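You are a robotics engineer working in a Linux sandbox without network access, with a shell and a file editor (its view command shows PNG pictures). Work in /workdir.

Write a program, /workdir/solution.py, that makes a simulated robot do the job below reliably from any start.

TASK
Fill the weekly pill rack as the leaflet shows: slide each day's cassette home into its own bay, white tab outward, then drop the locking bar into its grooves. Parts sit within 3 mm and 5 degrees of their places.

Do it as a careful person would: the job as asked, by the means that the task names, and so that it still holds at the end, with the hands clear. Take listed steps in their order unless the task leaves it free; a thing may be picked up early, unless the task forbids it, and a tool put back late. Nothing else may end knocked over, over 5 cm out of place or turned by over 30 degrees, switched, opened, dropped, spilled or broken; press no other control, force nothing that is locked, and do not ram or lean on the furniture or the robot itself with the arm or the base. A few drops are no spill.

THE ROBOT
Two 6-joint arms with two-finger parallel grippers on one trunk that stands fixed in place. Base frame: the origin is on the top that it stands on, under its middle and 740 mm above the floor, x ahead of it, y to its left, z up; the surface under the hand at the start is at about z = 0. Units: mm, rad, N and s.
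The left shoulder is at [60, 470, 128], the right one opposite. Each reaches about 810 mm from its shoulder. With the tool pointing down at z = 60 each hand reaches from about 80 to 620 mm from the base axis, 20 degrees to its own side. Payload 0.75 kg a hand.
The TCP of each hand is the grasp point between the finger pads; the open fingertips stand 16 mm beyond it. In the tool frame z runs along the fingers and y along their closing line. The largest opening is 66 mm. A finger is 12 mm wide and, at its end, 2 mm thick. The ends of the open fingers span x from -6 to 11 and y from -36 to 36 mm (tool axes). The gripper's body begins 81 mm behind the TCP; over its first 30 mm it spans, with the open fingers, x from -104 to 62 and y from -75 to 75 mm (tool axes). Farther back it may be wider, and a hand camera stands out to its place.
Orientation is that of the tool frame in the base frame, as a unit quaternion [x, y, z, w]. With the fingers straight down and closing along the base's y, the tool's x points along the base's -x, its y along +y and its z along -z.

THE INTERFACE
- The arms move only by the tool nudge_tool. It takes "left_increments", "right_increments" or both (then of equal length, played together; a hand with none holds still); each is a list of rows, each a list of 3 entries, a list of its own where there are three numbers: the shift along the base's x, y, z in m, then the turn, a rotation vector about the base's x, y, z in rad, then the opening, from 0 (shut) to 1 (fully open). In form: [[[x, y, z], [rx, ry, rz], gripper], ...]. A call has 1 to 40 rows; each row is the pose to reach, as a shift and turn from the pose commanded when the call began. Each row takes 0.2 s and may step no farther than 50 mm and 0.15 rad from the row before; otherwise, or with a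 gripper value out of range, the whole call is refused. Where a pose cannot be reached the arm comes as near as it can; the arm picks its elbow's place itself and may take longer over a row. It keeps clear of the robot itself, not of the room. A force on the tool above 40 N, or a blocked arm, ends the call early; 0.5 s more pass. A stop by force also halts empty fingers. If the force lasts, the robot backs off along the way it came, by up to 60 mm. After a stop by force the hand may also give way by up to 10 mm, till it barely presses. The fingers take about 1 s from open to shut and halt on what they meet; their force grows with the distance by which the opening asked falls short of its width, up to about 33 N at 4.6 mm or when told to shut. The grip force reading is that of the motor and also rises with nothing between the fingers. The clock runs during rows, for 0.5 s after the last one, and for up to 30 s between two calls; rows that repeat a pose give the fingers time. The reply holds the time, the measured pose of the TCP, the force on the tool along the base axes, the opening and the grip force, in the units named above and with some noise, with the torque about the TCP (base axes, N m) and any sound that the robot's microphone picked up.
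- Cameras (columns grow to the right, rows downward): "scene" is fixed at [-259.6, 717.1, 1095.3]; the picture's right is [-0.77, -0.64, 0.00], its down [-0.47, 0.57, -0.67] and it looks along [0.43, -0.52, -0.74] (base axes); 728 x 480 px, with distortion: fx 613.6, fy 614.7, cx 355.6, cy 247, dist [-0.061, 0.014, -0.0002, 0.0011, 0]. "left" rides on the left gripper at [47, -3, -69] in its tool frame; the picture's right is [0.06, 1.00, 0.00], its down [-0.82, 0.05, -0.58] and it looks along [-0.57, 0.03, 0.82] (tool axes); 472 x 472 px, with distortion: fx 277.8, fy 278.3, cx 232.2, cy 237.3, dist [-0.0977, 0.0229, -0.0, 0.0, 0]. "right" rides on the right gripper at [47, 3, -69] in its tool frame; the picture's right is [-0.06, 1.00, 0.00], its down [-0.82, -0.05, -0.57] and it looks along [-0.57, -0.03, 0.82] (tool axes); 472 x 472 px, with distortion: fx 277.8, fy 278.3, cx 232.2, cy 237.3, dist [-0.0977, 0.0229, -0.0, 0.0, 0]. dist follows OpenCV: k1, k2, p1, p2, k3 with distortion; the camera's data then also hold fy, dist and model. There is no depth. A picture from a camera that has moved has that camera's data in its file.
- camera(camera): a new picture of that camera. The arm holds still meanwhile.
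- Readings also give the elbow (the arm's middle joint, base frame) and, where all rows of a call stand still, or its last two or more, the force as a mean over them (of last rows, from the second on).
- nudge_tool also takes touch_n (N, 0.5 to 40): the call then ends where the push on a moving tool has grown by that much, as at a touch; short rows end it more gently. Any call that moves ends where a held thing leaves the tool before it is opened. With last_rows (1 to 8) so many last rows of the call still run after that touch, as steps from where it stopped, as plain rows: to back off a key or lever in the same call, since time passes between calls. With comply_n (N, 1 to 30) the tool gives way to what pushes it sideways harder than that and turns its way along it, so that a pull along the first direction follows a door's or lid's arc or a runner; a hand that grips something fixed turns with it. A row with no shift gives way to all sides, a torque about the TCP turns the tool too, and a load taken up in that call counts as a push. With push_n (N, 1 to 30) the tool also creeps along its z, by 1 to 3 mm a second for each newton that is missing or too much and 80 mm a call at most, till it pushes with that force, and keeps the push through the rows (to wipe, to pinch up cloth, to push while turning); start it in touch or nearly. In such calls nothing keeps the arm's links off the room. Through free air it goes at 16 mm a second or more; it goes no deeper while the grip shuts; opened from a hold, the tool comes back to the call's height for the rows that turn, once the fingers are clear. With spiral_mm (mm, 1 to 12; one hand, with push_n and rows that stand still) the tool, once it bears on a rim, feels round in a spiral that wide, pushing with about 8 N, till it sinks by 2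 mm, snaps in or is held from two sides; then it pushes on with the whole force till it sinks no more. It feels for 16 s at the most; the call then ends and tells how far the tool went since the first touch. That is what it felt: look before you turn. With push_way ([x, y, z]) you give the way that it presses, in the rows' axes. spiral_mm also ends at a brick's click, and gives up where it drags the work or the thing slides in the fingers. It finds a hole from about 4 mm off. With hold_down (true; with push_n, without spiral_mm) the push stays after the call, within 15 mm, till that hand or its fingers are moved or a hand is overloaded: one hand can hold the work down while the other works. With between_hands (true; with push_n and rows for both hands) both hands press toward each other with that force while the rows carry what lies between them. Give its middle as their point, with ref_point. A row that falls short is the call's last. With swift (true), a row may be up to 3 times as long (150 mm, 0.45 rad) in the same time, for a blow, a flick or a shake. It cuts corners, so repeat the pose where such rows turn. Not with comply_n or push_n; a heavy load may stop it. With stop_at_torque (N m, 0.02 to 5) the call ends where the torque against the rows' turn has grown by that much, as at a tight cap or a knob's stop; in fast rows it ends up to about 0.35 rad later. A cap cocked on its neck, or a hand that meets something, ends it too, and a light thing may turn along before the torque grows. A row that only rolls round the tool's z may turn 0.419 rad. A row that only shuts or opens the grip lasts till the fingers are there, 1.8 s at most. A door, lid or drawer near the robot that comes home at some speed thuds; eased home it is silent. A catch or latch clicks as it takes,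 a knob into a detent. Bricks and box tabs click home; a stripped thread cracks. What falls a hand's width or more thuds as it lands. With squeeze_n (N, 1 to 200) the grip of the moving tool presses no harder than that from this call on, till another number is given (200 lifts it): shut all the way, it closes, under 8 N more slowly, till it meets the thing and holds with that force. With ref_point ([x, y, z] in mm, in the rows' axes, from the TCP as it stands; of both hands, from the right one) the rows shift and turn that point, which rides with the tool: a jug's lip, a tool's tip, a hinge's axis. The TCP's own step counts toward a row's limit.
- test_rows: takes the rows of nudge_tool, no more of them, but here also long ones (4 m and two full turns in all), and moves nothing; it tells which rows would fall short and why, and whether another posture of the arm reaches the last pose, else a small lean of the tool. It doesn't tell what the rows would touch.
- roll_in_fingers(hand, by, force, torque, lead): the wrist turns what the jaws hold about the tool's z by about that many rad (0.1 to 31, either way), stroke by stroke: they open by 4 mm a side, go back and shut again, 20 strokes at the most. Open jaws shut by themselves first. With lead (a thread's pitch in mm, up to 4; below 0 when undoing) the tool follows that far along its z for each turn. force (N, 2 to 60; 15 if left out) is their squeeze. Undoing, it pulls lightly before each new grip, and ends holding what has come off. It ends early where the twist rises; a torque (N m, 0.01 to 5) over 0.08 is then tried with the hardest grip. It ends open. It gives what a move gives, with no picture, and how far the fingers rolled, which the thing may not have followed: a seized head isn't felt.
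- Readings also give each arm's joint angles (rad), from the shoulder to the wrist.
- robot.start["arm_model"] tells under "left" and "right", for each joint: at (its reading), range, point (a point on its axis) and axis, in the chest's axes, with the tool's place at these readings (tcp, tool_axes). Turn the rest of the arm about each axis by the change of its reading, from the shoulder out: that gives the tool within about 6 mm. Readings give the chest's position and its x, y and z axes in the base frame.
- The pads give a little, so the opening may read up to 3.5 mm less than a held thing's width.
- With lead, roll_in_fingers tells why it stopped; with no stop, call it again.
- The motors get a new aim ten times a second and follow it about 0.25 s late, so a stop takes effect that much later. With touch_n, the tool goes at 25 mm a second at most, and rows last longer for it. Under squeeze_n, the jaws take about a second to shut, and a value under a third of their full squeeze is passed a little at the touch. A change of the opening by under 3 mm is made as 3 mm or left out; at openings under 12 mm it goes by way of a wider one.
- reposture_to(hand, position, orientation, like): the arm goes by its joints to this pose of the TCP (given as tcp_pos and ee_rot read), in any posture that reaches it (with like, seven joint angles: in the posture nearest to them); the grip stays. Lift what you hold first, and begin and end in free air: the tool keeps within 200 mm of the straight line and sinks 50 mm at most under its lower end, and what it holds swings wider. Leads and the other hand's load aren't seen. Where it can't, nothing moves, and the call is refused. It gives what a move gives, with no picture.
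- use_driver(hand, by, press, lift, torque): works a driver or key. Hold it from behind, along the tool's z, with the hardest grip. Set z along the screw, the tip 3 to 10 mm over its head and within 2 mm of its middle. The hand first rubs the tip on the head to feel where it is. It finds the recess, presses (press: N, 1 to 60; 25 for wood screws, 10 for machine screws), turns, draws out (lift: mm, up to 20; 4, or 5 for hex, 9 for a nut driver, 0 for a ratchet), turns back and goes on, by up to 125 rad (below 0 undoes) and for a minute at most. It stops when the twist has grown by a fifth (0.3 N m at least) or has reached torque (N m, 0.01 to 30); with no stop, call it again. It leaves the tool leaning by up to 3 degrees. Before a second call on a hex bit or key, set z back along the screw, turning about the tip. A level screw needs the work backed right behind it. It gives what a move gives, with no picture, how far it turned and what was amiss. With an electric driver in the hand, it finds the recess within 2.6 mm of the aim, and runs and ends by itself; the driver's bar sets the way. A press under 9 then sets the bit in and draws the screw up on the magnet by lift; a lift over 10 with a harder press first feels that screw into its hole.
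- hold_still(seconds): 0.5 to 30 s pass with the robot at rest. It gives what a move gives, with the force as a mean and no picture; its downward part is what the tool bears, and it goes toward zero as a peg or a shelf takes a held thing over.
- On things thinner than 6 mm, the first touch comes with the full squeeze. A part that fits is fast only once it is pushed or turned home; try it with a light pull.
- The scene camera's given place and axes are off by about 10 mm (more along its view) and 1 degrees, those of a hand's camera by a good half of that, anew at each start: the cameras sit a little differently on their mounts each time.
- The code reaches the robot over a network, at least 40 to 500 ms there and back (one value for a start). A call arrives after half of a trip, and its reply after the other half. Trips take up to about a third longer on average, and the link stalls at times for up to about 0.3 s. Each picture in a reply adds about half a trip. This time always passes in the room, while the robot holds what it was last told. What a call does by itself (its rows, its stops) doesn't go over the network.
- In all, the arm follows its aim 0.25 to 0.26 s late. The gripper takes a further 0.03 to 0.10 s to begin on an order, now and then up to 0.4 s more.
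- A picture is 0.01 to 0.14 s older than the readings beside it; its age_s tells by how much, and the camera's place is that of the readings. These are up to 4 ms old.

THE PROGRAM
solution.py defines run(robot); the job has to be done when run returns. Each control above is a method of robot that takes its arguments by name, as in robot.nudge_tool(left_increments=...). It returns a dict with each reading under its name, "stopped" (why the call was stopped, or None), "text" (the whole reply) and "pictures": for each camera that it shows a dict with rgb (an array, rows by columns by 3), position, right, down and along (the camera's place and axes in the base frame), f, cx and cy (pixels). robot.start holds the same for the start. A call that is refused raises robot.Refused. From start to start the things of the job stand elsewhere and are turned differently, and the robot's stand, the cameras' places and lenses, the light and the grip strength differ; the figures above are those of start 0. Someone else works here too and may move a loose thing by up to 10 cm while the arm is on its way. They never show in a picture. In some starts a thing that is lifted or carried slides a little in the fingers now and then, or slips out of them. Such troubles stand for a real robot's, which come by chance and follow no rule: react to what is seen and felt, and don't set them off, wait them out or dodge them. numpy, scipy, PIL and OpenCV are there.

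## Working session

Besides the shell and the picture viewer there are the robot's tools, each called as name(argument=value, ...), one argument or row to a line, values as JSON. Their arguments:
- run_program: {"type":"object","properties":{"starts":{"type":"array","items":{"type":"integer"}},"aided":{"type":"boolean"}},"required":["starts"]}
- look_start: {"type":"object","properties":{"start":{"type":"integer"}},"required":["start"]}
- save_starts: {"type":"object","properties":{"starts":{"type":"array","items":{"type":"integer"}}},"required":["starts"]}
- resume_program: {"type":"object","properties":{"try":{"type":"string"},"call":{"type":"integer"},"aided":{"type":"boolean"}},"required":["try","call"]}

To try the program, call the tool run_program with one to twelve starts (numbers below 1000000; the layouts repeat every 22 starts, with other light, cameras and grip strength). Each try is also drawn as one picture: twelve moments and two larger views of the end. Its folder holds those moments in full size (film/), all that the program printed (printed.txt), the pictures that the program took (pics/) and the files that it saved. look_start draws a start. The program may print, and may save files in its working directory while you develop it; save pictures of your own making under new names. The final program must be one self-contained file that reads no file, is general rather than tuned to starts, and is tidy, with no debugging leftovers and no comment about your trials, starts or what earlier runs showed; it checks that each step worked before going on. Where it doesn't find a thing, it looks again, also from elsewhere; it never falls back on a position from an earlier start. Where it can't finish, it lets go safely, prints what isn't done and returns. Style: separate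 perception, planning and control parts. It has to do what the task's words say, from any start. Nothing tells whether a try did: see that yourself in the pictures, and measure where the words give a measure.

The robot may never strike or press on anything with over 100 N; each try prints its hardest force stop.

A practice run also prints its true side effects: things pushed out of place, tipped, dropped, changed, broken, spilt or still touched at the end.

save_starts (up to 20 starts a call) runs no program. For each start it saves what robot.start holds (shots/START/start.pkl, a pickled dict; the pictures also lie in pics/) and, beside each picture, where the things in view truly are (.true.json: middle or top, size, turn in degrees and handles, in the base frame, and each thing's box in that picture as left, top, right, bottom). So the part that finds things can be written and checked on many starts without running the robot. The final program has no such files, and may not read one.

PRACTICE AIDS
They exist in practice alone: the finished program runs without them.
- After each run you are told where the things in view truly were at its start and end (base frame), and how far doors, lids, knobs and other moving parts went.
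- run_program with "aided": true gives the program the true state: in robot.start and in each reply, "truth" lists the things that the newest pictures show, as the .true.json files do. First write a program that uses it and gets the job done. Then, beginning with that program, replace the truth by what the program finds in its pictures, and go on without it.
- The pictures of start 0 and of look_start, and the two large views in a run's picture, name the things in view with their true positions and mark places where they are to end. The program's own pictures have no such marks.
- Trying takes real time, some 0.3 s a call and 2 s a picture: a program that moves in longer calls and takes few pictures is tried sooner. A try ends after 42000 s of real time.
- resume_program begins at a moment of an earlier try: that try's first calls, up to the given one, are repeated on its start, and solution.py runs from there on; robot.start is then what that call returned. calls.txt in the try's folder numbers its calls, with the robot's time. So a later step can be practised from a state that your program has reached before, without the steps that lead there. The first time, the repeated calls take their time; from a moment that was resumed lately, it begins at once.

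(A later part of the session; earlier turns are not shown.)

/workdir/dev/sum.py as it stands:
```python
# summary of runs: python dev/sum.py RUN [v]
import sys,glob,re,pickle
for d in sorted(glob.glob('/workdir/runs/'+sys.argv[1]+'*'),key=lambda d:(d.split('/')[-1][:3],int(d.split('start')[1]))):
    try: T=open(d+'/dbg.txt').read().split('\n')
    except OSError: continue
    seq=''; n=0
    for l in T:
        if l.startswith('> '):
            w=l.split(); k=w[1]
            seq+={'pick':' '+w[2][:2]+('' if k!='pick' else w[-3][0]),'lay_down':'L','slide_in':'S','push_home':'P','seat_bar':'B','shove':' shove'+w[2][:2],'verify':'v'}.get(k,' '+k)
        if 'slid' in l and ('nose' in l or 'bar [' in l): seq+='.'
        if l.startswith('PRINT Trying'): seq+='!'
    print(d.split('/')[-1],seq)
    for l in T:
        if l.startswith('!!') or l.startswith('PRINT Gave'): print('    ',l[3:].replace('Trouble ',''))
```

```bash
cd /workdir && wc -l src/* && python dev/sum.py 019 | head -60
```

```text
   150 src/00_head.py
   114 src/10_robot.py
   242 src/20_models.in
   293 src/30_fit.py
   160 src/40_find.py
   119 src/50_map.py
   196 src/55_watch.py
   477 src/60_plan.py
   146 src/70_control.py
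   513 src/80_task.py
  2410 total
019_start2  lolL lor!
     no way to move the locking bar
     no way to move the locking bar
     no way to move the locking bar
     no way to move the locking bar
019_start8  lolL lor! lor! Mor! MorL MorS...Pv TulL Tur! TurS...Pv Wer! WerS...Pv ThlL Thr! ThrS...!L ThrS...Pv
     the rack is not where it was call 308
019_start12  lolL lor!
     no way to move the locking bar
     no way to move the locking bar
     no way to move the locking bar
     no way to move the locking bar
019_start19  lolL lor! lolL lolL lor! lorL Mor! MorL MorS...Pv TulS.!L! TulS! TulS...v! TurS....Pv Wer! WerS! WerS...Pv Thr! ThrS...Pv
     the Tuesday has turned in the fingers call 267
     the Tuesday slipped out of the fingers call 271
     the Tuesday slipped out of the fingers call 283
     the Tuesday does not show in its place call 315
     the Wednesday slipped out of the fingers call 381
```

```bash
cd /workdir && cat src/80_task.py
```

```text
# ======================================================================================
# Task
# ======================================================================================

SQUEEZE = {**dict.fromkeys(DAYS, 22), BAR: 30}
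SURVEY = {"right": [(470, -120), (270, -130), (400, -380), (150, -230), (330, -540), (130, -60)],
          "left": [(330, 0), (470, 190), (250, 210), (480, 360), (130, 130), (280, 400)]}
ROD_ENDS = np.array([[-BAR_HALF, 0, 0], [BAR_HALF, 0, 0]])
MOST_STEPS, MOST_TROUBLES = 160, 30


class Job:
    def __init__(self, robot):
        self.robot = robot
        models = {hand: ArmModel(robot.start, hand) for hand in HANDS}
        self.arms = {hand: Arm(robot, hand, models[hand]) for hand in HANDS}
        self.lenses = {hand: Lens(robot.start["pictures"][hand]) for hand in HANDS}
        self.world = Map(models)
        self.watcher, self.planner = Watcher(self.world), Planner(models, self.world.poses)
        self.doubted = set()  # things to look for anew once the hands are empty
        self.failures = collections.Counter()  # of grasps, so that the next one is another
        self.depths = {}  # how far along its bay each cassette is that has been slid in
        self.unchecked = set()  # parts in the rack that have not been measured since they moved
        self.bays_checked = self.bar_in = False
        self.rack_moved = np.eye(4)  # by the hands, in all

    # ---- moving and looking ----

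    def load(self, arm):
        return apply(arm.in_hand, SHAPES[arm.held].skin) if arm.held else None

    def body(self, arm):
        """Points on a hand and on what it holds, in the tool frame."""
        if arm.held:
            return np.r_[hand_points(arm.width), self.load(arm)]
        return hand_points(max(arm.width, arm.opening))

    def check(self, arm, done=True):
        if arm.held and arm.width < arm.grasp.width - 8:
            name = arm.held
            self.let_go(arm, FULL_OPENING / 2)
            self.doubted.add(name)
            raise Trouble(f"the {name} slipped out of the fingers")
        if not done:
            raise Trouble(f"the {arm.hand} arm was stopped")

    def move(self, arm, *targets, **options):
        self.check(arm, arm.straight(*targets, **options))

    def travel(self, arm, target):
        self.check(arm, arm.swing_through(
            self.planner.route(arm.hand, arm.tool, target, self.body(arm), self.load(arm))))

    def park(self, arm):
        rest = tool_pose(arm.model.built.shoulder + (230, 0, 60), 0)
        if separation(arm.tool, rest)[0] > 40:
            self.travel(arm, rest)

    def go(self, arm, target):
        """Travel to a pose, with the other arm out of the way."""
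        for other in self.arms.values():
            if other is not arm:
                self.park(other)
        self.travel(arm, target)

    def hands_near(self, name):
        spot = self.world.poses[name][:3, 3]
        return sorted(HANDS, key=lambda hand: np.linalg.norm(self.arms[hand].tool[:3, 3] - spot))

    def take_view(self, arm):
        picture = self.robot.camera(camera=arm.hand)["pictures"][arm.hand]
        return View(arm.hand, self.lenses[arm.hand], arm.model, picture, arm.width)

    def look(self, arm):
        """Take a picture and update the map; returns the things seen, a held one included."""
        if not arm.held and arm.opening < FULL_OPENING:
            arm.grip(FULL_OPENING)
        self.world.begin_view(self.take_view(arm))
        in_hand = self.watcher.in_hand(arm.held, arm.in_hand) if arm.held else None
        if in_hand is None:
            return self.watcher.see(arm.held, arm.in_hand)
        arm.in_hand = in_hand
        return self.watcher.see(arm.held, in_hand) | {arm.held}

    def look_again(self, arm, name, touched=False):
        """Make sure of the thing that a hand is about to work on, and of what the hand holds."""
        before = self.world.poses[name]
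        self.world.loosen(name, *((3.0, 0.02) if touched or name != RACK else (0.3, 0.002)))
        seen = self.look(arm)
        if name not in seen:
            self.world.poses.setdefault(name, before)
            self.doubted.add(name)
            raise Trouble(f"the {name} is not where it was")
        if remoteness(before, self.world.poses[name]) > 25 and not touched:
            raise Trouble(f"the {name} has to be approached anew")
        if arm.held and arm.held not in seen:
            raise Trouble(f"the {arm.held} has turned in the fingers")

    def look_at(self, spot, distance, hands=HANDS, choice=0):
        """Look at a spot on the table with the nearer hand that can."""
        spot = np.r_[spot, 10]
        for hand in sorted(hands, key=lambda hand: np.linalg.norm(
                self.arms[hand].model.built.shoulder - spot)):
            tools = list(itertools.islice(self.planner.viewpoints(hand, spot, distance), choice + 1))
            if tools:
                self.go(self.arms[hand], tools[-1])
                self.look(self.arms[hand])
                return

    def calibrate_cameras(self):
        """Each camera's mount follows from where it sees its own fingers."""
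        for arm in self.arms.values():
            for opening in (30, 48, FULL_OPENING):
                arm.grip(opening)
                self.world.begin_view(self.take_view(arm))
                fit = fit_fingers(self.world.view)
                if fit.matched > 0.7:
                    self.world.add_fingers(fit)

    def missing(self):
        return [name for name in self.watcher.loose if name not in self.world.poses]

    def follow_hints(self, choice):
        for name in self.missing():
            for spot in self.watcher.hints.pop(name, [])[::-1][:3]:
                for distance in (260, 380):
                    if name not in self.world.poses:
                        self.look_at(spot, distance, choice=choice)

    def find_everything(self):
        """Look where missing things were glimpsed, then all over, each time from elsewhere."""
        for round_ in range(3):
            if LEAFLET in self.world.poses:
                self.follow_hints(3 * round_)
            for hand, spots in SURVEY.items():
                for spot in spots:
                    if self.missing():
                        self.look_at(spot, 400 - 50 * round_, [hand], choice=3 * round_)
            self.follow_hints(3 * round_ + 1)
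        if self.missing():
            raise Trouble("not found: " + ", ".join(self.missing()))

    # ---- taking and laying down ----

    def pick(self, name, hand, grasp):
        arm, poses = self.arms[hand], self.world.poses
        self.failures[name] += 1
        self.go(arm, shift(z=HOVER) @ poses[name] @ grasp.tool)
        self.look_again(arm, name)
        target = poses[name] @ grasp.tool
        opening = self.planner.opening_for(hand, name, target, spare=0.2, leeway=LEEWAYS[-1])
        if not opening:
            raise Trouble(f"there is no room for the fingers at the {name}")
        arm.grip(opening)
        self.move(arm, shift(z=HOVER - 12) @ target, shift(z=2) @ target)
        if not arm.held_back:
            arm.settle(target, FINGERTIP, 1.5, tries=3)
        if arm.held_back:
            self.doubted.add(name)
            raise Trouble(f"the fingers met something above the {name}")
        arm.grip(0, squeeze_n=SQUEEZE[name])
        if abs(arm.width - grasp.width + 1) > 4:
            arm.grip(opening)
            self.doubted.add(name)
            raise Trouble(f"the fingers did not close on the {name}")
        # The pads centre the thing and square it up; the rest stays as it lay.
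        offset = to_motion(inverse(target) @ arm.tool) * (1, 0, 1, 0, 1, 0)
        arm.held, arm.grasp, arm.in_hand = name, grasp, inverse(grasp.held @ from_motion(offset))
        arm.taken_from = poses.pop(name)
        self.watcher.loose.remove(name)
        del self.failures[name]
        free = self.planner.way_out(apply(arm.tool, self.load(arm))) @ arm.tool
        self.move(arm, *[free] * bool(remoteness(free, arm.tool) > 1), shift(z=CARRY_HEIGHT - 6) @ free)

    def let_go(self, arm, opening):
        """Open the fingers; what they held is then a loose thing again."""
        name, where = arm.held, arm.tool @ arm.in_hand
        arm.held = None
        arm.grip(opening)
        self.watcher.loose.append(name)
        self.world.put(name, footprint(where), ON_TABLE / 100)

    def lay_down(self, arm, place):
        name = arm.held
        self.go(arm, shift(z=CARRY_HEIGHT) @ place @ inverse(arm.in_hand))
        self.look(arm)
        target = place @ inverse(arm.in_hand)
        if self.planner.clearance(apply(target, self.body(arm))) < 2:
            raise Trouble(f"the place for the {name} is not free any more")
        self.move(arm, shift(z=6) @ target, shift(z=-0.5) @ target)
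        self.let_go(arm, width_of(name) + 12)
        self.move(arm, shift(z=HOVER) @ arm.tool)
        if name not in self.look(arm):
            self.doubted.add(name)

    def picks(self, name, ways=None, leeway=0):
        """The best ways to take a thing; after failures, others come first."""
        picks = collections.deque(itertools.islice(self.planner.picks(
            name, self.world.poses[name], ways, 0.7 if leeway else 1, leeway), 24))
        picks.rotate(-(self.failures[name] ** 2 // 3))
        return list(picks)

    def relocate(self, name, in_the_way):
        """Bring a thing to a place from which it can be put in, or at least work it free."""
        for leeway in LEEWAYS if self.failures[name] < 7 else ():
            if plan := self.planner.relocation(name, self.picks(name, None, leeway), in_the_way):
                hand, grasp, place = plan
                self.pick(name, hand, grasp)
                return self.lay_down(self.arms[hand], place)
        gaps = self.planner.gaps(apply(self.world.poses[name], SHAPES[name].skin), [name])
        for other in sorted(set(gaps) & set(PARTS), key=gaps.get):
            plan = gaps[other] < 40 and self.planner.relocation(other, self.picks(other), True)
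            if plan:
                self.pick(other, *plan[:2])
                return self.lay_down(self.arms[plan[0]], plan[2])
        del self.failures[name]
        shove = name in DAYS and self.planner.freeing_shove(self.hands_near(name), name)
        if not shove:
            raise Trouble(f"no way to move the {name}")
        self.shove(name, *shove)

    def fetch(self, name):
        """Take a thing so that it can be put in; None if something had to be moved first."""
        ways = list(self.planner.fitting_ways(name))
        if self.clear_lane(name, ways[0][1]):
            return None
        for hand, grasp in self.picks(name, ways) if self.failures[name] < 4 else ():
            self.pick(name, hand, grasp)
            return self.arms[hand]
        return self.relocate(name, in_the_way=False)

    def clear_lane(self, name, grasp):
        """Move a part that lies where a thing is to be put in; False if there is none."""
        for other, gap in self.planner.lane_gaps(name, grasp).items():
            if other in PARTS and gap < 8:
                self.relocate(other, in_the_way=True)
                return True
        return False

    # ---- pushing ----

    def push(self, name, hand, stroke):
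        """Make a stroke that is given in the frame of a thing."""
        arm, expected = self.arms[hand], footprint(self.world.poses[name])
        self.go(arm, expected @ stroke.at(stroke.start, STROKE_HOVER))
        self.look_again(arm, name)
        where = footprint(self.world.poses[name])
        arm.grip(0, squeeze_n=8)
        self.move(arm, where @ stroke.at(stroke.start, 3))
        if not arm.held_back:
            arm.settle(where @ stroke.at(stroke.start), FINGERTIP, 1.2, tries=3)
        if arm.held_back:
            raise Trouble("the fingers met something before a push")
        self.move(arm, where @ stroke.at(stroke.end - 4), step=10)
        self.move(arm, where @ stroke.at(stroke.end), step=2, learn=False)
        self.move(arm, where @ stroke.at(stroke.end - 6, 4),
                  where @ stroke.at(stroke.end - 16, STROKE_HOVER))

    def shove(self, name, hand, stroke, move):
        """Push a thing along the table, and see where it has got to."""
        self.push(name, hand, stroke)
        before = self.world.poses[name]
        self.watcher.lose(name)
        self.watcher.hints[name] = [(before @ move)[:2, 3]]
        self.find_everything()
        if name == RACK:
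            self.rack_moved = self.rack_moved @ inverse(before) @ self.world.poses[RACK]

    def move_rack(self, target, near_enough):
        for _ in range(8):
            shove = self.planner.shove_toward(self.hands_near(RACK), target)
            if not shove:
                break
            self.shove(RACK, *shove)
            if near_enough():
                return
        raise Trouble("the rack could not be shoved far enough")

    def make_room(self, names):
        """Shove the rack to where the hands can work at it."""
        self.move_rack(self.planner.rack_place(names),
                       lambda: self.planner.workable(names, spare=1.2))

    def rack_is_back(self):
        return (separation(np.eye(4), self.rack_moved) < (35, 0.3)).all()

    # ---- working at the rack ----

    def in_rack(self, arm):
        """The held thing's pose in the rack's frame, by the newest picture."""
        tool = self.world.camera() @ inverse(arm.model.mount)
        return inverse(self.world.poses[RACK]) @ tool @ arm.in_hand

    def holding_at(self, arm, where):
        """The tool pose that brings the held thing to a pose in the rack's frame."""
        return self.world.poses[RACK] @ where @ inverse(arm.in_hand)

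    def look_at_rack(self, arm, touched=False):
        before = self.world.poses[RACK]
        self.look_again(arm, RACK, touched)
        if touched:
            self.rack_moved = self.rack_moved @ inverse(before) @ self.world.poses[RACK]

    def inspect(self, x, measure):
        """Measure something at the rack's front, from one viewpoint after another."""
        for hand, tool in list(self.planner.rack_viewpoints(self.hands_near(RACK), x))[::4][:3]:
            self.go(self.arms[hand], tool)
            self.look_at_rack(self.arms[hand], touched=True)
            if measure():
                return True
        return False

    def line_up(self, arm, where, points, tolerance):
        """Bring points of the held thing to where a pose in the rack's frame has them."""
        for _ in range(4):
            arm.settle(self.holding_at(arm, where), apply(arm.in_hand, points), 0.8 * tolerance)
            self.check(arm)
            self.look_at_rack(arm)
            miss = np.linalg.norm(apply(self.in_rack(arm), points) - apply(where, points), axis=-1)
            if miss.max() < tolerance:
                return

    def leave_in_rack(self, arm):
        name = arm.held
        self.let_go(arm, width_of(name) + 10)
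        self.watcher.loose.remove(name)
        self.world.forget(name)
        self.unchecked.add(name)
        self.move(arm, shift(z=HOVER) @ arm.tool)
        self.look_at_rack(arm, touched=True)

    def verify(self, name):
        """Measure a part in the rack; one that does not show there has to be looked for."""
        x, measure = (0, self.measure_bar) if name == BAR else (
            bay_x(name), functools.partial(self.measure_depth, name))
        if not self.inspect(x, measure):
            self.unchecked.remove(name)
            self.depths.pop(name, None)
            self.bar_in &= name != BAR
            self.watcher.loose.append(name)
            self.watcher.lose(name)
            self.watcher.hints[name] = [apply(self.world.poses[RACK], (x, -90, 0))[:2]]
            raise Trouble(f"the {name} does not show in its place")

    # ---- the cassettes ----

    def enter_bay(self, arm, day):
        """One corner of the nose goes in first and is laid against its wall, then the other."""
        self.line_up(arm, at_bay(day, -7, -2, 1.5, ENTRY_YAW), NOSE * Y, 1.5)
        way = ((-4, -2, -1.5, ENTRY_YAW), (0.5, -2, -1.5, ENTRY_YAW), (1.5, 2.5, -1.5, ENTRY_YAW),
               (8, 2, -1.2, 0.8 * ENTRY_YAW))
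        self.move(arm, *(self.holding_at(arm, at_bay(day, *place)) for place in way),
                  step=3, learn=False)
        self.look_at_rack(arm, touched=True)
        x, y, _ = apply(self.in_rack(arm), NOSE * Y)
        return y > MOUTH + 2.5 and abs(x - bay_x(day)) < 8

    def slide_in(self, arm, day):
        def bay(*place):
            return self.holding_at(arm, at_bay(day, *place))

        self.go(arm, bay(-12, -1, 40, ENTRY_YAW))
        self.look_at_rack(arm)
        self.move(arm, bay(-12, -1, 5, ENTRY_YAW))
        try:
            for _ in range(4):
                if self.enter_bay(arm, day):
                    break
                self.move(arm, bay(-8, 0, 2, ENTRY_YAW))
            else:
                raise Trouble(f"the {day} cassette does not enter its bay")
            self.move(arm, bay(14, 0, 0, 0.03), bay(SLID_IN, 0, 0, 0, 0.005), step=5, learn=False)
        except Trouble:
            if arm.held:
                arm.straight(bay(-14, 0, 2, ENTRY_YAW / 2), learn=False)
            raise
        self.depths[day] = (inverse(self.world.poses[RACK]) @ arm.tool @ arm.in_hand)[1, 3]
        self.leave_in_rack(arm)
        self.measure_depth(day)

    def measure_depth(self, day):
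        where = self.watcher.in_bay(day, [self.depths[day], self.depths[day] - 5])
        if where is None:
            where = self.watcher.in_bay(day, np.arange(MOUTH - NOSE, HOME + 3, 5))
        if where is not None:
            self.depths[day] = where[1, 3]
            self.unchecked.remove(day)
        return where is not None

    def push_home(self, day):
        way = self.planner.stroke(self.hands_near(RACK), RACK, cassette_strokes(day, self.depths[day]))
        if not way:
            return self.clear_lane(day, grasps_of(day)[0]) or self.make_room(self.undone())
        self.unchecked.add(day)
        self.bays_checked = False
        self.push(RACK, *way)
        self.depths[day] = HOME - 2

    def is_home(self, day):
        return self.depths.get(day, -np.inf) > HOME - 1.3

    # ---- the locking bar ----

    def enter_grooves(self, arm):
        """The leaning bar's lower edge dips in, is drawn to the grooves' front, and rights itself."""
        self.line_up(arm, at_grooves(-2.5, 4, BAR_LEAN), ROD_ENDS, 1.0)
        way = ((2.5, 3, BAR_LEAN, 0), (3, 2, BAR_LEAN, 1.5), (3, 1, BAR_LEAN, -1.5),
               (4, -1.5, BAR_LEAN, 0.5), (5, -1.5, BAR_LEAN / 2), (8, -1.5, 0))
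        self.move(arm, *(self.holding_at(arm, at_grooves(*place)) for place in way),
                  step=4, learn=False)
        self.look_at_rack(arm, touched=True)
        return apply(self.in_rack(arm), ROD_ENDS)[:, 2].max() < POST_TOP - 2.5

    def seat_bar(self, arm):
        def grooves(*place):
            return self.holding_at(arm, at_grooves(*place))

        self.go(arm, grooves(-20, 9, BAR_LEAN))
        self.look_at_rack(arm)
        for _ in range(5):
            self.move(arm, grooves(-6, 5, BAR_LEAN))
            if self.enter_grooves(arm):
                break
            self.move(arm, shift(z=12) @ arm.tool)
        else:
            raise Trouble("the locking bar does not enter its grooves")
        self.move(arm, grooves(SEATED - 1), step=5, learn=False)
        self.bar_in = True
        self.leave_in_rack(arm)
        self.measure_bar()

    def measure_bar(self):
        where = self.watcher.in_grooves()
        if where is not None and np.abs(
                apply(where, ROD_ENDS) - apply(at_grooves(SEATED), ROD_ENDS)).max() < 2.5:
            self.unchecked.remove(BAR)
        return BAR not in self.unchecked

    # ---- the whole job ----

    def undone(self):
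        return [name for name in PARTS if name in self.unchecked
                or not (self.bar_in if name == BAR else self.is_home(name))]

    def recover(self):
        """Empty the hands, and find whatever is missing or in doubt."""
        for arm in self.arms.values():
            if arm.held:
                self.lay_down(arm, self.planner.resting_place(
                    arm.hand, arm.held, arm.grasp, arm.in_hand, self.body(arm), arm.taken_from))
        while self.doubted:
            self.watcher.lose(self.doubted.pop())
        self.find_everything()

    def step(self):
        """Take the next step that the leaflet's order calls for."""
        name = self.undone()[0]
        if name in self.unchecked:
            self.verify(name)
        elif name in self.depths:
            self.push_home(name)
        elif name == BAR and not self.bays_checked:
            self.unchecked.update(DAYS)
            self.bays_checked = True
        elif not self.planner.workable([name]):
            self.make_room(self.undone())
        elif arm := self.fetch(name):
            if name == BAR:
                self.seat_bar(arm)
            else:
                self.slide_in(arm, name)

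    def restore_rack(self):
        self.unchecked.add(BAR)
        self.move_rack(self.world.poses[RACK] @ inverse(self.rack_moved), self.rack_is_back)

    def work(self):
        self.calibrate_cameras()
        troubles = collections.Counter()  # by the number of parts that were in the rack
        for _ in range(MOST_STEPS):
            if troubles.total() > MOST_TROUBLES or not self.undone() and self.rack_is_back():
                break
            try:
                self.recover()
                if self.undone():
                    self.step()
                else:
                    self.restore_rack()
            except (Trouble, self.robot.Refused) as trouble:
                print(f"Trying again: {trouble}.")
                troubles[len(self.depths)] += 1
                if troubles[len(self.depths)] % 5 == 0:  # the map itself may be wrong
                    self.world.distrust()
                    self.doubted |= set(self.watcher.loose) - {LEAFLET}

    def withdraw(self, arm):
        """Leave a hand empty and clear of everything."""
        if arm.held:
            lowest = apply(arm.tool, self.load(arm))[:, 2].min()
            arm.straight(shift(z=-lowest) @ arm.tool, touch_n=8)
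            self.let_go(arm, width_of(arm.held) + 12)
        self.park(arm)


def run(robot):
    job = Job(robot)
    for part in (job.work, *(functools.partial(job.withdraw, arm) for arm in job.arms.values())):
        try:
            part()
        except (Trouble, robot.Refused) as trouble:
            print(f"Gave up: {trouble}.")
    undone = job.undone()
    print("Not done: " + ", ".join(undone) + "." if undone else "The rack is filled and locked.")
```

```bash
cd /workdir && cat src/60_plan.py
```

```text
# ======================================================================================
# Planning
# ======================================================================================

ROBOT_BOXES = np.array([box((-80, 50), (-50, 50), (0, 70)), box((-200, 30), (-30, 30), (70, 700))])
ARM_FOOT = (70, 82, 170, 200), (126, 52, 52, 0)  # heights and radii that the robot keeps a hand out of
HAND_POINTS = np.concatenate([box_points(box((-104, 62), (-75, 75), (-140, -81)), 25),
                              box_points(box((28, 78), (-24, 24), (-100, -56)), 17),
                              box_points(box((-50, 50), (-45, 45), (-260, -140)), 35)])
CARRY_HEIGHT, TRAVEL_HEIGHT = 42.0, 64.0  # of a load's underside, and of empty fingertips
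HOVER, STROKE_HOVER = 54.0, 40.0  # above a grasp and a push, for the last look
OPEN_X = 250.0  # halfway between the robot and the leaflet
LANE = box((-150, 150), (-205, MOUTH), (0, 50))  # in the rack's frame, to be kept free
FIXTURES = ("robot", "arm foot", LEAFLET)
LEEWAYS = (0, 3, 5.5, 8)  # by how much a tight grasp may cut into the room that is asked for
ENTRY_YAW, SLID_IN = 0.17, 32.0  # how a cassette enters its bay, and how far in it is let go
BAR_LEAN, SEATED = 0.28, POST_TOP - FLOOR


@functools.lru_cache(64)
def hand_points(opening):
    """Points on the gripper, in the tool frame; the first 24 are on the fingers' ends."""
    fingers = [(x, side * (opening / 2 + y), FINGERTIP[2] - h)
               for h in (0, 6, 13, 21, 30, 40, 52, 66, 82) for side in (-1, 1)
               for x in np.linspace(-1 - 0.37 * h, 10 + 0.25 * h, 4)
               for y in np.linspace(0, 2 + 0.47 * h, 3)]
    return np.r_[fingers, HAND_POINTS]


def swing(model, start, end, parts):
    """Poses on the way from one tool pose to another, going round the shoulder."""
    first, last = model.joints(start), model.joints(end)
    foot = apply(model.base, model.built.shoulder)[:2]
    tools = np.array([model.tool(first + part * (last - first)) for part in parts])
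    radii = np.interp(parts, (0, 1), [np.linalg.norm(p[:2, 3] - foot) for p in (start, end)])
    outward = tools[:, :2, 3] - foot
    tools[:, :2, 3] = foot + outward * (radii / np.linalg.norm(outward, axis=1))[:, None]
    tools[:, 2, 3] = np.interp(parts, (0, 1), (start[2, 3], end[2, 3]))
    return list(tools)


def width_of(name):
    return 2 * (SIGN_HALF if name == BAR else CASSETTE_HALF)


@dataclass
class Grasp:
    tool: np.ndarray  # in the thing's frame, as the fingers close
    held: np.ndarray  # the same once the pads have squared the thing up
    laid: np.ndarray  # the thing's pose over its place as it is let go
    width: float
    fits: bool  # whether the thing can be put into the rack with it
    cost: float


def upright_grasps(name):
    spots = [(0, 0, SIGN_LOW - 2)] if name == BAR else [
        (0, -19, 5), (0, 2, 5), (0, 24, 5), (0, 40, 5), (0, -34, 11)]
    for (k, spot), about, pitch, roll in itertools.product(
            enumerate(spots), (0, 1), (0, 0.2, -0.2, 0.45, -0.45),
            (0, 0.14, -0.14, 0.26, -0.26, 0.38, -0.38)):
        held = tool_pose(spot, np.pi / 2 + about * np.pi, pitch)
        leaning = shift(0, 0, 14 * abs(roll)) @ shift(*spot) @ turn(1, roll) @ pose(held[:3, :3])
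        yield Grasp(leaning @ shift(*-FINGERTIP), held @ shift(*-FINGERTIP), np.eye(4), width_of(name),
                    k == 0 and not about and not roll and abs(pitch) < 0.3,
                    2 * abs(pitch) + 8 * abs(roll) + 0.1 * about + 0.05 * k**3)


def righting_grasps(name):
    """Grasps of a part that has fallen over; it is let go past the point where it tips back."""
    if name == BAR:
        ways = [(turn(0, side * tilt), (0, 0, SIGN_LOW + 4), np.eye(4), -side * (tilt - 0.8),
                 width_of(BAR)) for side in (-1, 1) for tilt in (0.95, 1.05)]
    else:
        ways = [(np.eye(4), (0, y, 11), rolled(name, -roll), roll - np.sign(roll) * 0.85, width)
                for roll, width in ((1.57, CASSETTE_TOP), (-1.57, CASSETTE_TOP), (np.pi, width_of(name)))
                for y in (2, -19, 24)]
    for (tilt, spot, frame, roll, width), about in itertools.product(ways, (0, 1)):
        tool = (frame @ shift(*spot) @ tilt @ tool_pose((0, 0, 0), np.pi / 2 + about * np.pi)
                @ shift(*-FINGERTIP))
        laid = rolled(name, roll)
        laid = shift(z=-apply(laid, SHAPES[name].skin)[:, 2].min()) @ laid
        yield Grasp(tool, tool, laid, width, False, 2.0)


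@functools.cache
def grasps_of(name):
    """The ways to take a thing, the plainest first."""
    return sorted([*upright_grasps(name), *righting_grasps(name)], key=lambda grasp: grasp.cost)


def lead_side(day):
    """The side of the nose's corner that enters first; the tail swings to the same side."""
    return (1, -1, 1, -1, 1, 1, -1)[DAYS.index(day)]


def at_bay(day, depth, aside=0.0, height=0.0, yaw=0.0, dip=0.02):
    """A cassette's pose in the rack's frame, by the middle of its nose's lower edge."""
    side = lead_side(day)
    return (shift(bay_x(day) + side * aside, MOUTH + depth, FLOOR + height)
            @ turn(2, side * yaw) @ turn(0, -dip) @ shift(0, -NOSE))


def at_grooves(sunk, across=0.3, lean=0.0, along=0.0):
    """The bar's pose in the rack's frame; it leans about the grooves' upper front edge."""
    return (shift(along, GROOVE - GROOVE_HALF + across, POST_TOP) @ turn(0, lean)
            @ shift(0, ROD_HALF, -sunk))


def fitting_poses(name):
    """The poses in the rack's frame through which a held thing is put in."""
    if name == BAR:
        return [at_grooves(-20, 9, BAR_LEAN), at_grooves(3, -2, BAR_LEAN), at_grooves(SEATED)]
    return [at_bay(name, -12, -1, 40, ENTRY_YAW), at_bay(name, -12, -1, 1, ENTRY_YAW),
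            at_bay(name, -6, -2, 0, ENTRY_YAW), at_bay(name, 6, 2, 0, ENTRY_YAW),
            at_bay(name, SLID_IN)]


class Stroke:
    """A push with shut fingers along the y of a frame on a thing.

    Places along it are those of the fingers' leading edge.  The hand leans away from what
    it pushes; `backward` has it push with the side that bears the camera.
    """

    def __init__(self, frame, lean, backward):
        heading, edge, taper = (-np.pi / 2, 9, 0.25) if backward else (np.pi / 2, -1, 0.37)
        self.frame = frame
        self.tool = (tool_pose((0, 0, 0), heading, -lean if backward else lean)
                     @ shift(-edge, 0, -FINGERTIP[2]))
        self.heel = 10 * np.sin(lean)  # how much lower the trailing edge is
        self.recess = np.tan(lean - np.arctan(taper))  # of the leading face, per mm of height
        self.start = self.end = self.height = 0.0

    def under_cover(self):
        """How far the edge is past the cover's rim when the leading face meets that."""
        return min(self.recess * (z - self.height) for z in (CEILING, RACK_TOP))

    def at(self, y, raised=0.0):
        return self.frame @ shift(0, y, self.height + raised) @ self.tool


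def tail_strokes(day, depth):
    """Ways to push a cassette along its bay by its tail face, with the depth that each reaches."""
    for way in ((0.6, False), (0.5, False), (0.55, True), (0.35, False), (0.25, True),
                (0.15, False), (0.05, True), (0, False)):
        stroke = Stroke(shift(0.97 * bay_x(day)), *way)
        stroke.height = FLOOR + stroke.heel + TAB_TOP + 4
        reached = min(HOME, MOUTH + stroke.under_cover() - TAIL)
        stroke.start, stroke.end = depth + TAB_END - 6, reached + TAIL + 1
        yield stroke, reached


def cassette_strokes(day, depth):
    """Ways to push a cassette home: by its tail face, or by its tab for the last bit."""
    yield from (stroke for stroke, reached in tail_strokes(day, depth) if reached > depth + 5)
    for way in ((0.22, False), (0.1, True), (0.2, True)) if depth > HOME - 14 else ():
        stroke = Stroke(shift(0.97 * bay_x(day)), *way)
        stroke.height = FLOOR + stroke.heel + 1.3
        stroke.start, stroke.end = depth + TAB_END - 6, HOME + TAB_END + 1
        yield stroke


def contacts_of(name):
    """Frames on a thing's sides, with y pointing in, at which it can be shoved."""
    if name == RACK:
        front, back, half, xs, ys = MOUTH, RACK_BACK, COVER_HALF, (-96, -50, 0, 50, 96), (-15, 15, 50)
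    else:
        front, back, half, xs, ys = TAIL, NOSE, CASSETTE_HALF, (0,), (-32, 4, 40)
    return ([flat_pose(x, y, yaw) for x in xs for y, yaw in ((front, 0), (back, np.pi))]
            + [flat_pose(side * half, y, side * np.pi / 2) for y in ys for side in (-1, 1)])


def shove_strokes(name, contact, length):
    for way in ((0.3, False), (0.2, True), (0.1, False), (0, True), (-0.15, False), (-0.25, True)):
        stroke = Stroke(contact, *way)
        stroke.height = RACK_TOP - 9 if name == RACK else CASSETTE_TOP / 2
        touch = min(stroke.recess * 10, 0)
        stroke.start, stroke.end = touch - 11, touch + length
        yield stroke


def shoved(name, contact, length):
    """Where a shove leaves a thing, in its own frame, if the fingers don't slide on it."""
    radius, where = 110 if name == RACK else 45, np.eye(4)
    step = contact[:3, 1] * length / 5
    for _ in range(5):
        across = np.cross(Z, where[:3, :3] @ contact[:3, 3])
        spin = across @ step / (radius**2 + across @ across)
        where = shift(*step - spin * across) @ where @ turn(2, spin)
    return where


def bay_viewpoints(x):
    """Tool poses in the rack's frame that show the mouths of the bays about an x."""
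    for y, pitch, aside in itertools.product((-90, -70), (0.25, 0.05, -0.15), (0, 0.4, -0.4)):
        yield tool_pose((x + 20 * aside, y, 58), np.pi / 2 + aside, pitch) @ shift(*-FINGERTIP)


class Planner:
    """Chooses hands, grasps, places and ways.  `spare` scales the margins that are asked for."""

    def __init__(self, models, poses):
        self.models, self.poses = models, poses
        self.feet = np.array([model.built.shoulder[:2] for model in models.values()])

    def supposing(self, name, where, without=()):
        poses = {other: self.poses[other] for other in self.poses if other not in without}
        return Planner(self.models, {**poses, name: where})

    # ---- reach and room ----

    def reaches(self, hand, tool, spare=1.0):
        model = self.models[hand]
        joints, limits = model.joints(tool), model.built.limits
        straightness = joints[2] + model.errors[2] - model.built.kink
        return (joints[4] > 0.3 and straightness > 0.15 + 0.2 * spare
                and (np.abs(joints - limits.mean(1)) < np.ptp(limits, axis=1) / 2 - 0.06 * spare).all())

    def gaps(self, points, ignore=()):
        """The distance of points from each thing, up to 60 mm."""
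        radii = np.linalg.norm(points[:, :2] - self.feet[:, None], axis=2)
        gaps = {"robot": box_distance(points[:, None], ROBOT_BOXES).min(),
                "arm foot": (radii - np.interp(points[:, 2], *ARM_FOOT)).min()}
        for name, where in self.poses.items():
            if name not in ignore:
                local, shape = apply(inverse(where), points), SHAPES[name]
                near = local[box_distance(local, shape.bounds) < 60]
                gaps[name] = box_distance(near[:, None], shape.boxes).min() if len(near) else 60.0
        return gaps

    def clearance(self, points, ignore=()):
        return min(self.gaps(points, ignore).values())

    def passes(self, hand, tools, points, spare=0.7, ignore=()):
        return all(self.reaches(hand, tool, spare) for tool in tools) and all(
            self.clearance(apply(tool, points), ignore) > 2 + 2 * spare**3 for tool in tools)

    # ---- ways ----

    def _raised(self, hand, tool, points, height, aside):
        """The tool lifted to a height, taken aside into the open, and drawn in till it reaches."""
        tool = shift(np.clip(OPEN_X - tool[0, 3], -aside, aside), 0,
                     max(0, height - apply(tool, points)[:, 2].min())) @ tool
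        inward = self.models[hand].built.shoulder[:2] - tool[:2, 3]
        steps = (shift(*k * inward / np.linalg.norm(inward)) @ tool for k in range(0, 160, 8))
        return next((step for step in steps if self.reaches(hand, step, 0.1)), tool)

    def _way(self, hand, vias):
        return [tool for a, b in zip(vias, vias[1:]) for tool in swing(
            self.models[hand], a, b, np.linspace(0, 1, 2 + int(remoteness(a, b) / 12)))]

    def _detours(self, hand, start, end, load):
        """Poses to pass through so that a load is mostly over the bare table, the best first."""
        def cost(middle):
            way = self._way(hand, [start, *middle, end])
            below = np.array([apply(tool, load) for tool in way]) * (1, 1, 0) + 3 * Z
            over = sum((box_distance(apply(inverse(where), below), SHAPES[name].bounds) < 10).mean(1)
                       for name, where in self.poses.items())
            return np.sum(1 + 25 * over)

        halfway = swing(self.models[hand], start, end, [0.5])[0]
        vias = [shift(x, y) @ halfway for x, y in itertools.product(range(-200, 201, 50), repeat=2)]
        return sorted([()] + [(via,) for via in vias if self.reaches(hand, via)], key=cost)[:6]

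    def route(self, hand, start, end, points, load=None):
        """Tool poses to swing through: up, across clear of everything, and down."""
        ends = [self.gaps(apply(tool, points)) for tool in (start, end)]
        tries = []
        if load is not None:
            tries += itertools.product([18], self._detours(hand, start, end, load[::7]), [0],
                                       (CARRY_HEIGHT, 52, TRAVEL_HEIGHT))
        tries += itertools.product((18, 8), [()], (0, 70, 140), (TRAVEL_HEIGHT, 90, 140, 200, 280))
        for margin, middle, aside, height in tries:
            stops = [(start, 0), (start, aside), *((via, 0) for via in middle), (end, aside), (end, 0)]
            vias = [self._raised(hand, tool, points, height, by) for tool, by in stops]
            needed = {name: min(margin, ends[0][name] - 2, ends[1][name] - 2)
                      if name in FIXTURES else margin for name in ends[0]}
            if all(self.reaches(hand, via, 0) for via in vias[2:-2]) and all(
                    gap > needed[name] for tool in self._way(hand, vias)
                    for name, gap in self.gaps(apply(tool, points)).items()):
                return vias + [end]
        raise Trouble(f"no free way for the {hand} hand")

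    # ---- looking ----

    def viewpoints(self, hand, spot, distance):
        """Tool poses from which the camera sees a spot between the fingers, the plainest first."""
        model = self.models[hand]
        bearing = np.arctan2(*(spot - model.built.shoulder)[1::-1])
        in_tool = apply(model.mount, distance * np.array([0, -0.05, 1]))
        ways = itertools.product((0, 0.4, -0.4, 0.8, -0.8, 1.3, -1.3), (-0.25, 0, 0.25, 0.5, -0.45))
        for aside, pitch in sorted(ways, key=lambda way: abs(way[0]) + 1.5 * abs(way[1] + 0.1)):
            tool = tool_pose(spot, bearing + aside, pitch) @ shift(*-in_tool)
            placed = apply(tool, hand_points(FULL_OPENING))
            if (self.reaches(hand, tool) and placed[:, 2].min() > HOVER
                    and self.clearance(placed) > 15 and self._keeps_off_leaflet(placed)):
                yield tool

    def _keeps_off_leaflet(self, points):
        """Until the leaflet is found, the hands stay near the robot or above its height."""
        unknown = box((440, 2000), (-2000, 2000), (0, LEAFLET_TOP + 20))
        return LEAFLET in self.poses or box_distance(points, unknown).min() > 0

    def rack_viewpoints(self, hands, x, spare=0.7):
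        tools = (self.poses[RACK] @ tool for tool in bay_viewpoints(x))
        return ((hand, tool) for tool in tools for hand in hands
                if self.passes(hand, [tool], hand_points(FULL_OPENING), spare))

    # ---- grasps and places ----

    def opening_for(self, hand, name, tool, spare=1.0, leeway=0):
        """The opening with which a hand can come down on a grasp, or None.

        With leeway, the fingers' sloping backs may ease loose neighbours aside, and it is
        left to the robot to say how near to an arm's foot it will go.
        """
        above, needed = shift(z=HOVER) @ tool, 2 + 2 * spare
        if not (tool[2, 2] < -0.6 and apply(tool, hand_points(width_of(name) + 9))[:, 2].min() > -1
                and self.reaches(hand, tool, spare) and self.reaches(hand, above, 0.7 * spare)):
            return None
        gives = {"robot": 0, LEAFLET: 0, "arm foot": 3}
        for cut, extra in [(0, 20), (0, 14), (0, 9)] + [(leeway, 9)] * bool(leeway):
            opening = min(width_of(name) + extra, FULL_OPENING)
            points = hand_points(opening)
            if all(gap > needed - cut * gives.get(other, 1) for p in (tool, above)
                   for other, gap in self.gaps(apply(p, points), [name]).items()) and (
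                    self.clearance(apply(tool, points[:24]), [name]) > needed):
                return opening
        return None

    def picks(self, name, where, ways=None, spare=1.0, leeway=0):
        """The hands and grasps that can take a thing at a pose."""
        for hand, grasp in ways or ((h, g) for g in grasps_of(name) for h in HANDS):
            if self.opening_for(hand, name, where @ grasp.tool, spare, leeway):
                yield hand, grasp

    def lane_gaps(self, name, grasp):
        """The room that each thing leaves for putting one in with a grasp."""
        points = np.r_[apply(grasp.held, hand_points(width_of(name) + 12)), SHAPES[name].skin]
        return self.gaps(np.concatenate([apply(self.poses[RACK] @ where, points)
                                         for where in fitting_poses(name)]), [name, RACK])

    def fitting_ways(self, name, spare=1.0):
        """The hands and grasps that can put a thing in, once loose parts are out of the way."""
        for grasp in (grasp for grasp in grasps_of(name) if grasp.fits):
            tools = [self.poses[RACK] @ where @ grasp.held for where in fitting_poses(name)]
            hands = [hand for hand in HANDS if all(self.reaches(hand, tool, spare) for tool in tools)]
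            if hands and min(map(self.lane_gaps(name, grasp).get, FIXTURES)) > 6 * spare**2:
                yield from ((hand, grasp) for hand in hands)

    def free_places(self, name, near, off_lane=True):
        """Poses on the table with room around them, nearest first."""
        spots = np.stack(np.meshgrid(np.arange(120, 521, 20), np.arange(-440, 441, 20)), -1)
        spots = np.c_[spots.reshape(-1, 2), np.full(spots.size // 2, 11)]
        spots = spots[np.linalg.norm(spots[:, :2] - self.feet[:, None], axis=2).min(0) > 200]
        spine = np.linspace(-1, 1, 9)[:, None] * (BAR_HALF * X if name == BAR else NOSE * Y)
        obstacles = [(where, SHAPES[other].boxes) for other, where in self.poses.items()
                     if other != name] + [(np.eye(4), ROBOT_BOXES)]
        if off_lane:
            obstacles.append((self.poses[RACK], grown([LANE], -15)))
        places = []
        for yaw in yaw_of(self.poses[RACK]) + np.radians(np.arange(-150, 181, 30)):
            points = spots[:, None] + apply(turn(2, yaw), spine)
            room = np.min([box_distance(apply(inverse(where), points)[:, :, None], boxes).min((1, 2))
                           for where, boxes in obstacles], axis=0)
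            turned = np.arccos(np.cos(yaw - yaw_of(near)))
            costs = np.linalg.norm(spots - near[:3, 3], axis=1) + 30 * turned
            costs += 8 * np.maximum(60 - room, 0)
            places += [(cost, *spot[:2], yaw) for cost, spot in zip(costs[room > 32], spots[room > 32])]
        return (flat_pose(*place[1:]) for place in sorted(places))

    def relocation(self, name, picks, in_the_way):
        """One of the picks, and a free place from which the thing can then be put in.

        A thing that is in the way only has to leave the rack's lane.
        """
        where, onward = self.poses[name], list(self.fitting_ways(name))
        plain = [way for way in onward if way[1] is onward[0][1]]
        for ways, dearer in [(plain, 0.5), (onward, 9)] + [([], 9)] * in_the_way if picks else ():
            for place in self.free_places(name, where, off_lane=in_the_way):
                if not ways or any(self.picks(name, place, ways, spare=1.6)):
                    for hand, grasp in picks:
                        if grasp.cost < picks[0][1].cost + dearer and self.opening_for(
                                hand, name, place @ grasp.laid @ grasp.held, spare=1.2):
                            return hand, grasp, place @ grasp.laid
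        return None

    def resting_place(self, hand, name, grasp, in_hand, points, near):
        """Where a hand can lay down what it holds: where it came from, if that is free."""
        for place in itertools.chain([footprint(near)], self.free_places(name, near)):
            tools = [shift(z=z) @ place @ grasp.laid @ inverse(in_hand) for z in (0, HOVER)]
            if self.passes(hand, tools, points, 0.3):
                return place @ grasp.laid
        raise Trouble(f"no place for the {name}")

    def way_out(self, points):
        """The shift that draws points out from under the rack's cover; none if they aren't there."""
        rack = self.poses[RACK]
        inside = apply(inverse(rack), points)
        under = box_distance(inside, box((-COVER_HALF, COVER_HALF), (MOUTH, RACK_BACK), (0, CEILING - 4)))
        return shift(*rack[:3, 1] * np.min(MOUTH - 5 - inside[under < 0, 1], initial=0))

    # ---- pushes ----

    def stroke(self, hands, name, strokes, spare=0.7):
        """The first of some strokes on a thing that one of the hands can make, or None."""
        where = footprint(self.poses[name])
        for stroke, hand in itertools.product(strokes, hands):
            above = [where @ stroke.at(y, STROKE_HOVER) for y in (stroke.start, stroke.end - 10)]
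            low = [where @ stroke.at(y) for y in np.linspace(stroke.start, stroke.end, 4)]
            if (self.passes(hand, above, hand_points(FULL_OPENING), spare, [name])
                    and self.passes(hand, low, hand_points(0), spare, [name])):
                return hand, stroke
        return None

    def _pushable(self, day, spare):
        for stroke, reached in tail_strokes(day, MOUTH + SLID_IN - NOSE):
            if self.stroke(HANDS, RACK, [stroke], spare):
                return bool(self.stroke(HANDS, RACK, cassette_strokes(day, min(reached, HOME - 2)),
                                        spare))
        return False

    def workable(self, names, rack=None, spare=1.0):
        """Whether the hands can put these things in, were the rack at a pose and the table clear."""
        bare = self.supposing(RACK, self.poses[RACK] if rack is None else rack, without=PARTS)
        return all(any(bare.fitting_ways(name, spare)) for name in names) and all(
            bare._pushable(name, 0.9 * spare) and any(bare.rack_viewpoints(HANDS, bay_x(name), spare))
            for name in names if name in DAYS)

    def rack_place(self, names):
        """The nearest pose of the rack at which there is ample room to put these things in."""
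        moves = itertools.product(range(-160, 161, 20), range(-160, 161, 20), np.arange(-6, 7) * 0.15)
        for move in sorted(moves, key=lambda move: np.hypot(*move[:2]) + 110 * abs(move[2])):
            rack = self.poses[RACK] @ flat_pose(*move)
            if (self.clearance(apply(rack, SHAPES[RACK].skin[::5]), (*PARTS, RACK)) > 15
                    and self.workable(names, rack, spare=1.5)):
                return rack
        raise Trouble("the bays are out of reach")

    def shoves(self, hands, name, ignore=()):
        """The shoves that can be given to a thing: hand, stroke, and the move that it makes."""
        where, skin = footprint(self.poses[name]), SHAPES[name].skin[::3]
        before = self.gaps(apply(where, skin), [name, *ignore])
        for contact in contacts_of(name):
            for length in (10, 20, 32, 46, 62, 80, 105):
                move = shoved(name, contact, length)
                after = self.gaps(apply(where @ move, skin), [name, *ignore])
                way = self.stroke(hands, name, shove_strokes(name, contact, length))
                if not way or any(after[other] < min(8, before[other] - 2) for other in after):
                    break
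                yield (*way, move)

    def shove_toward(self, hands, target):
        """The shove that, with one more, brings the rack nearest to a pose; None if none helps."""
        goal = inverse(self.poses[RACK]) @ target

        def miss(moves):
            return np.linalg.norm((moves - goal)[..., :2, [0, 3]] * (110, 1), axis=(-2, -1))

        for ignore in ((), PARTS):
            shoves = list(self.shoves(hands, RACK, ignore))
            moves = np.array([np.eye(4)] + [shove[2] for shove in shoves])
            misses = miss(moves[:, None] @ moves).min(1) + 0.3 * miss(moves)
            if misses.min() < 0.7 * misses[0]:
                return shoves[misses.argmin() - 1]
        return None

    def freeing_shove(self, hands, day):
        """A shove after which a cassette can be taken, else the longest; None if there is none."""
        shoves = sorted(self.shoves(hands, day), key=lambda shove: remoteness(np.eye(4), shove[2]))
        for shove in shoves:
            if any(self.picks(day, self.poses[day] @ shove[2], spare=2.0)):
                return shove
        return shoves[-1] if shoves else None
```

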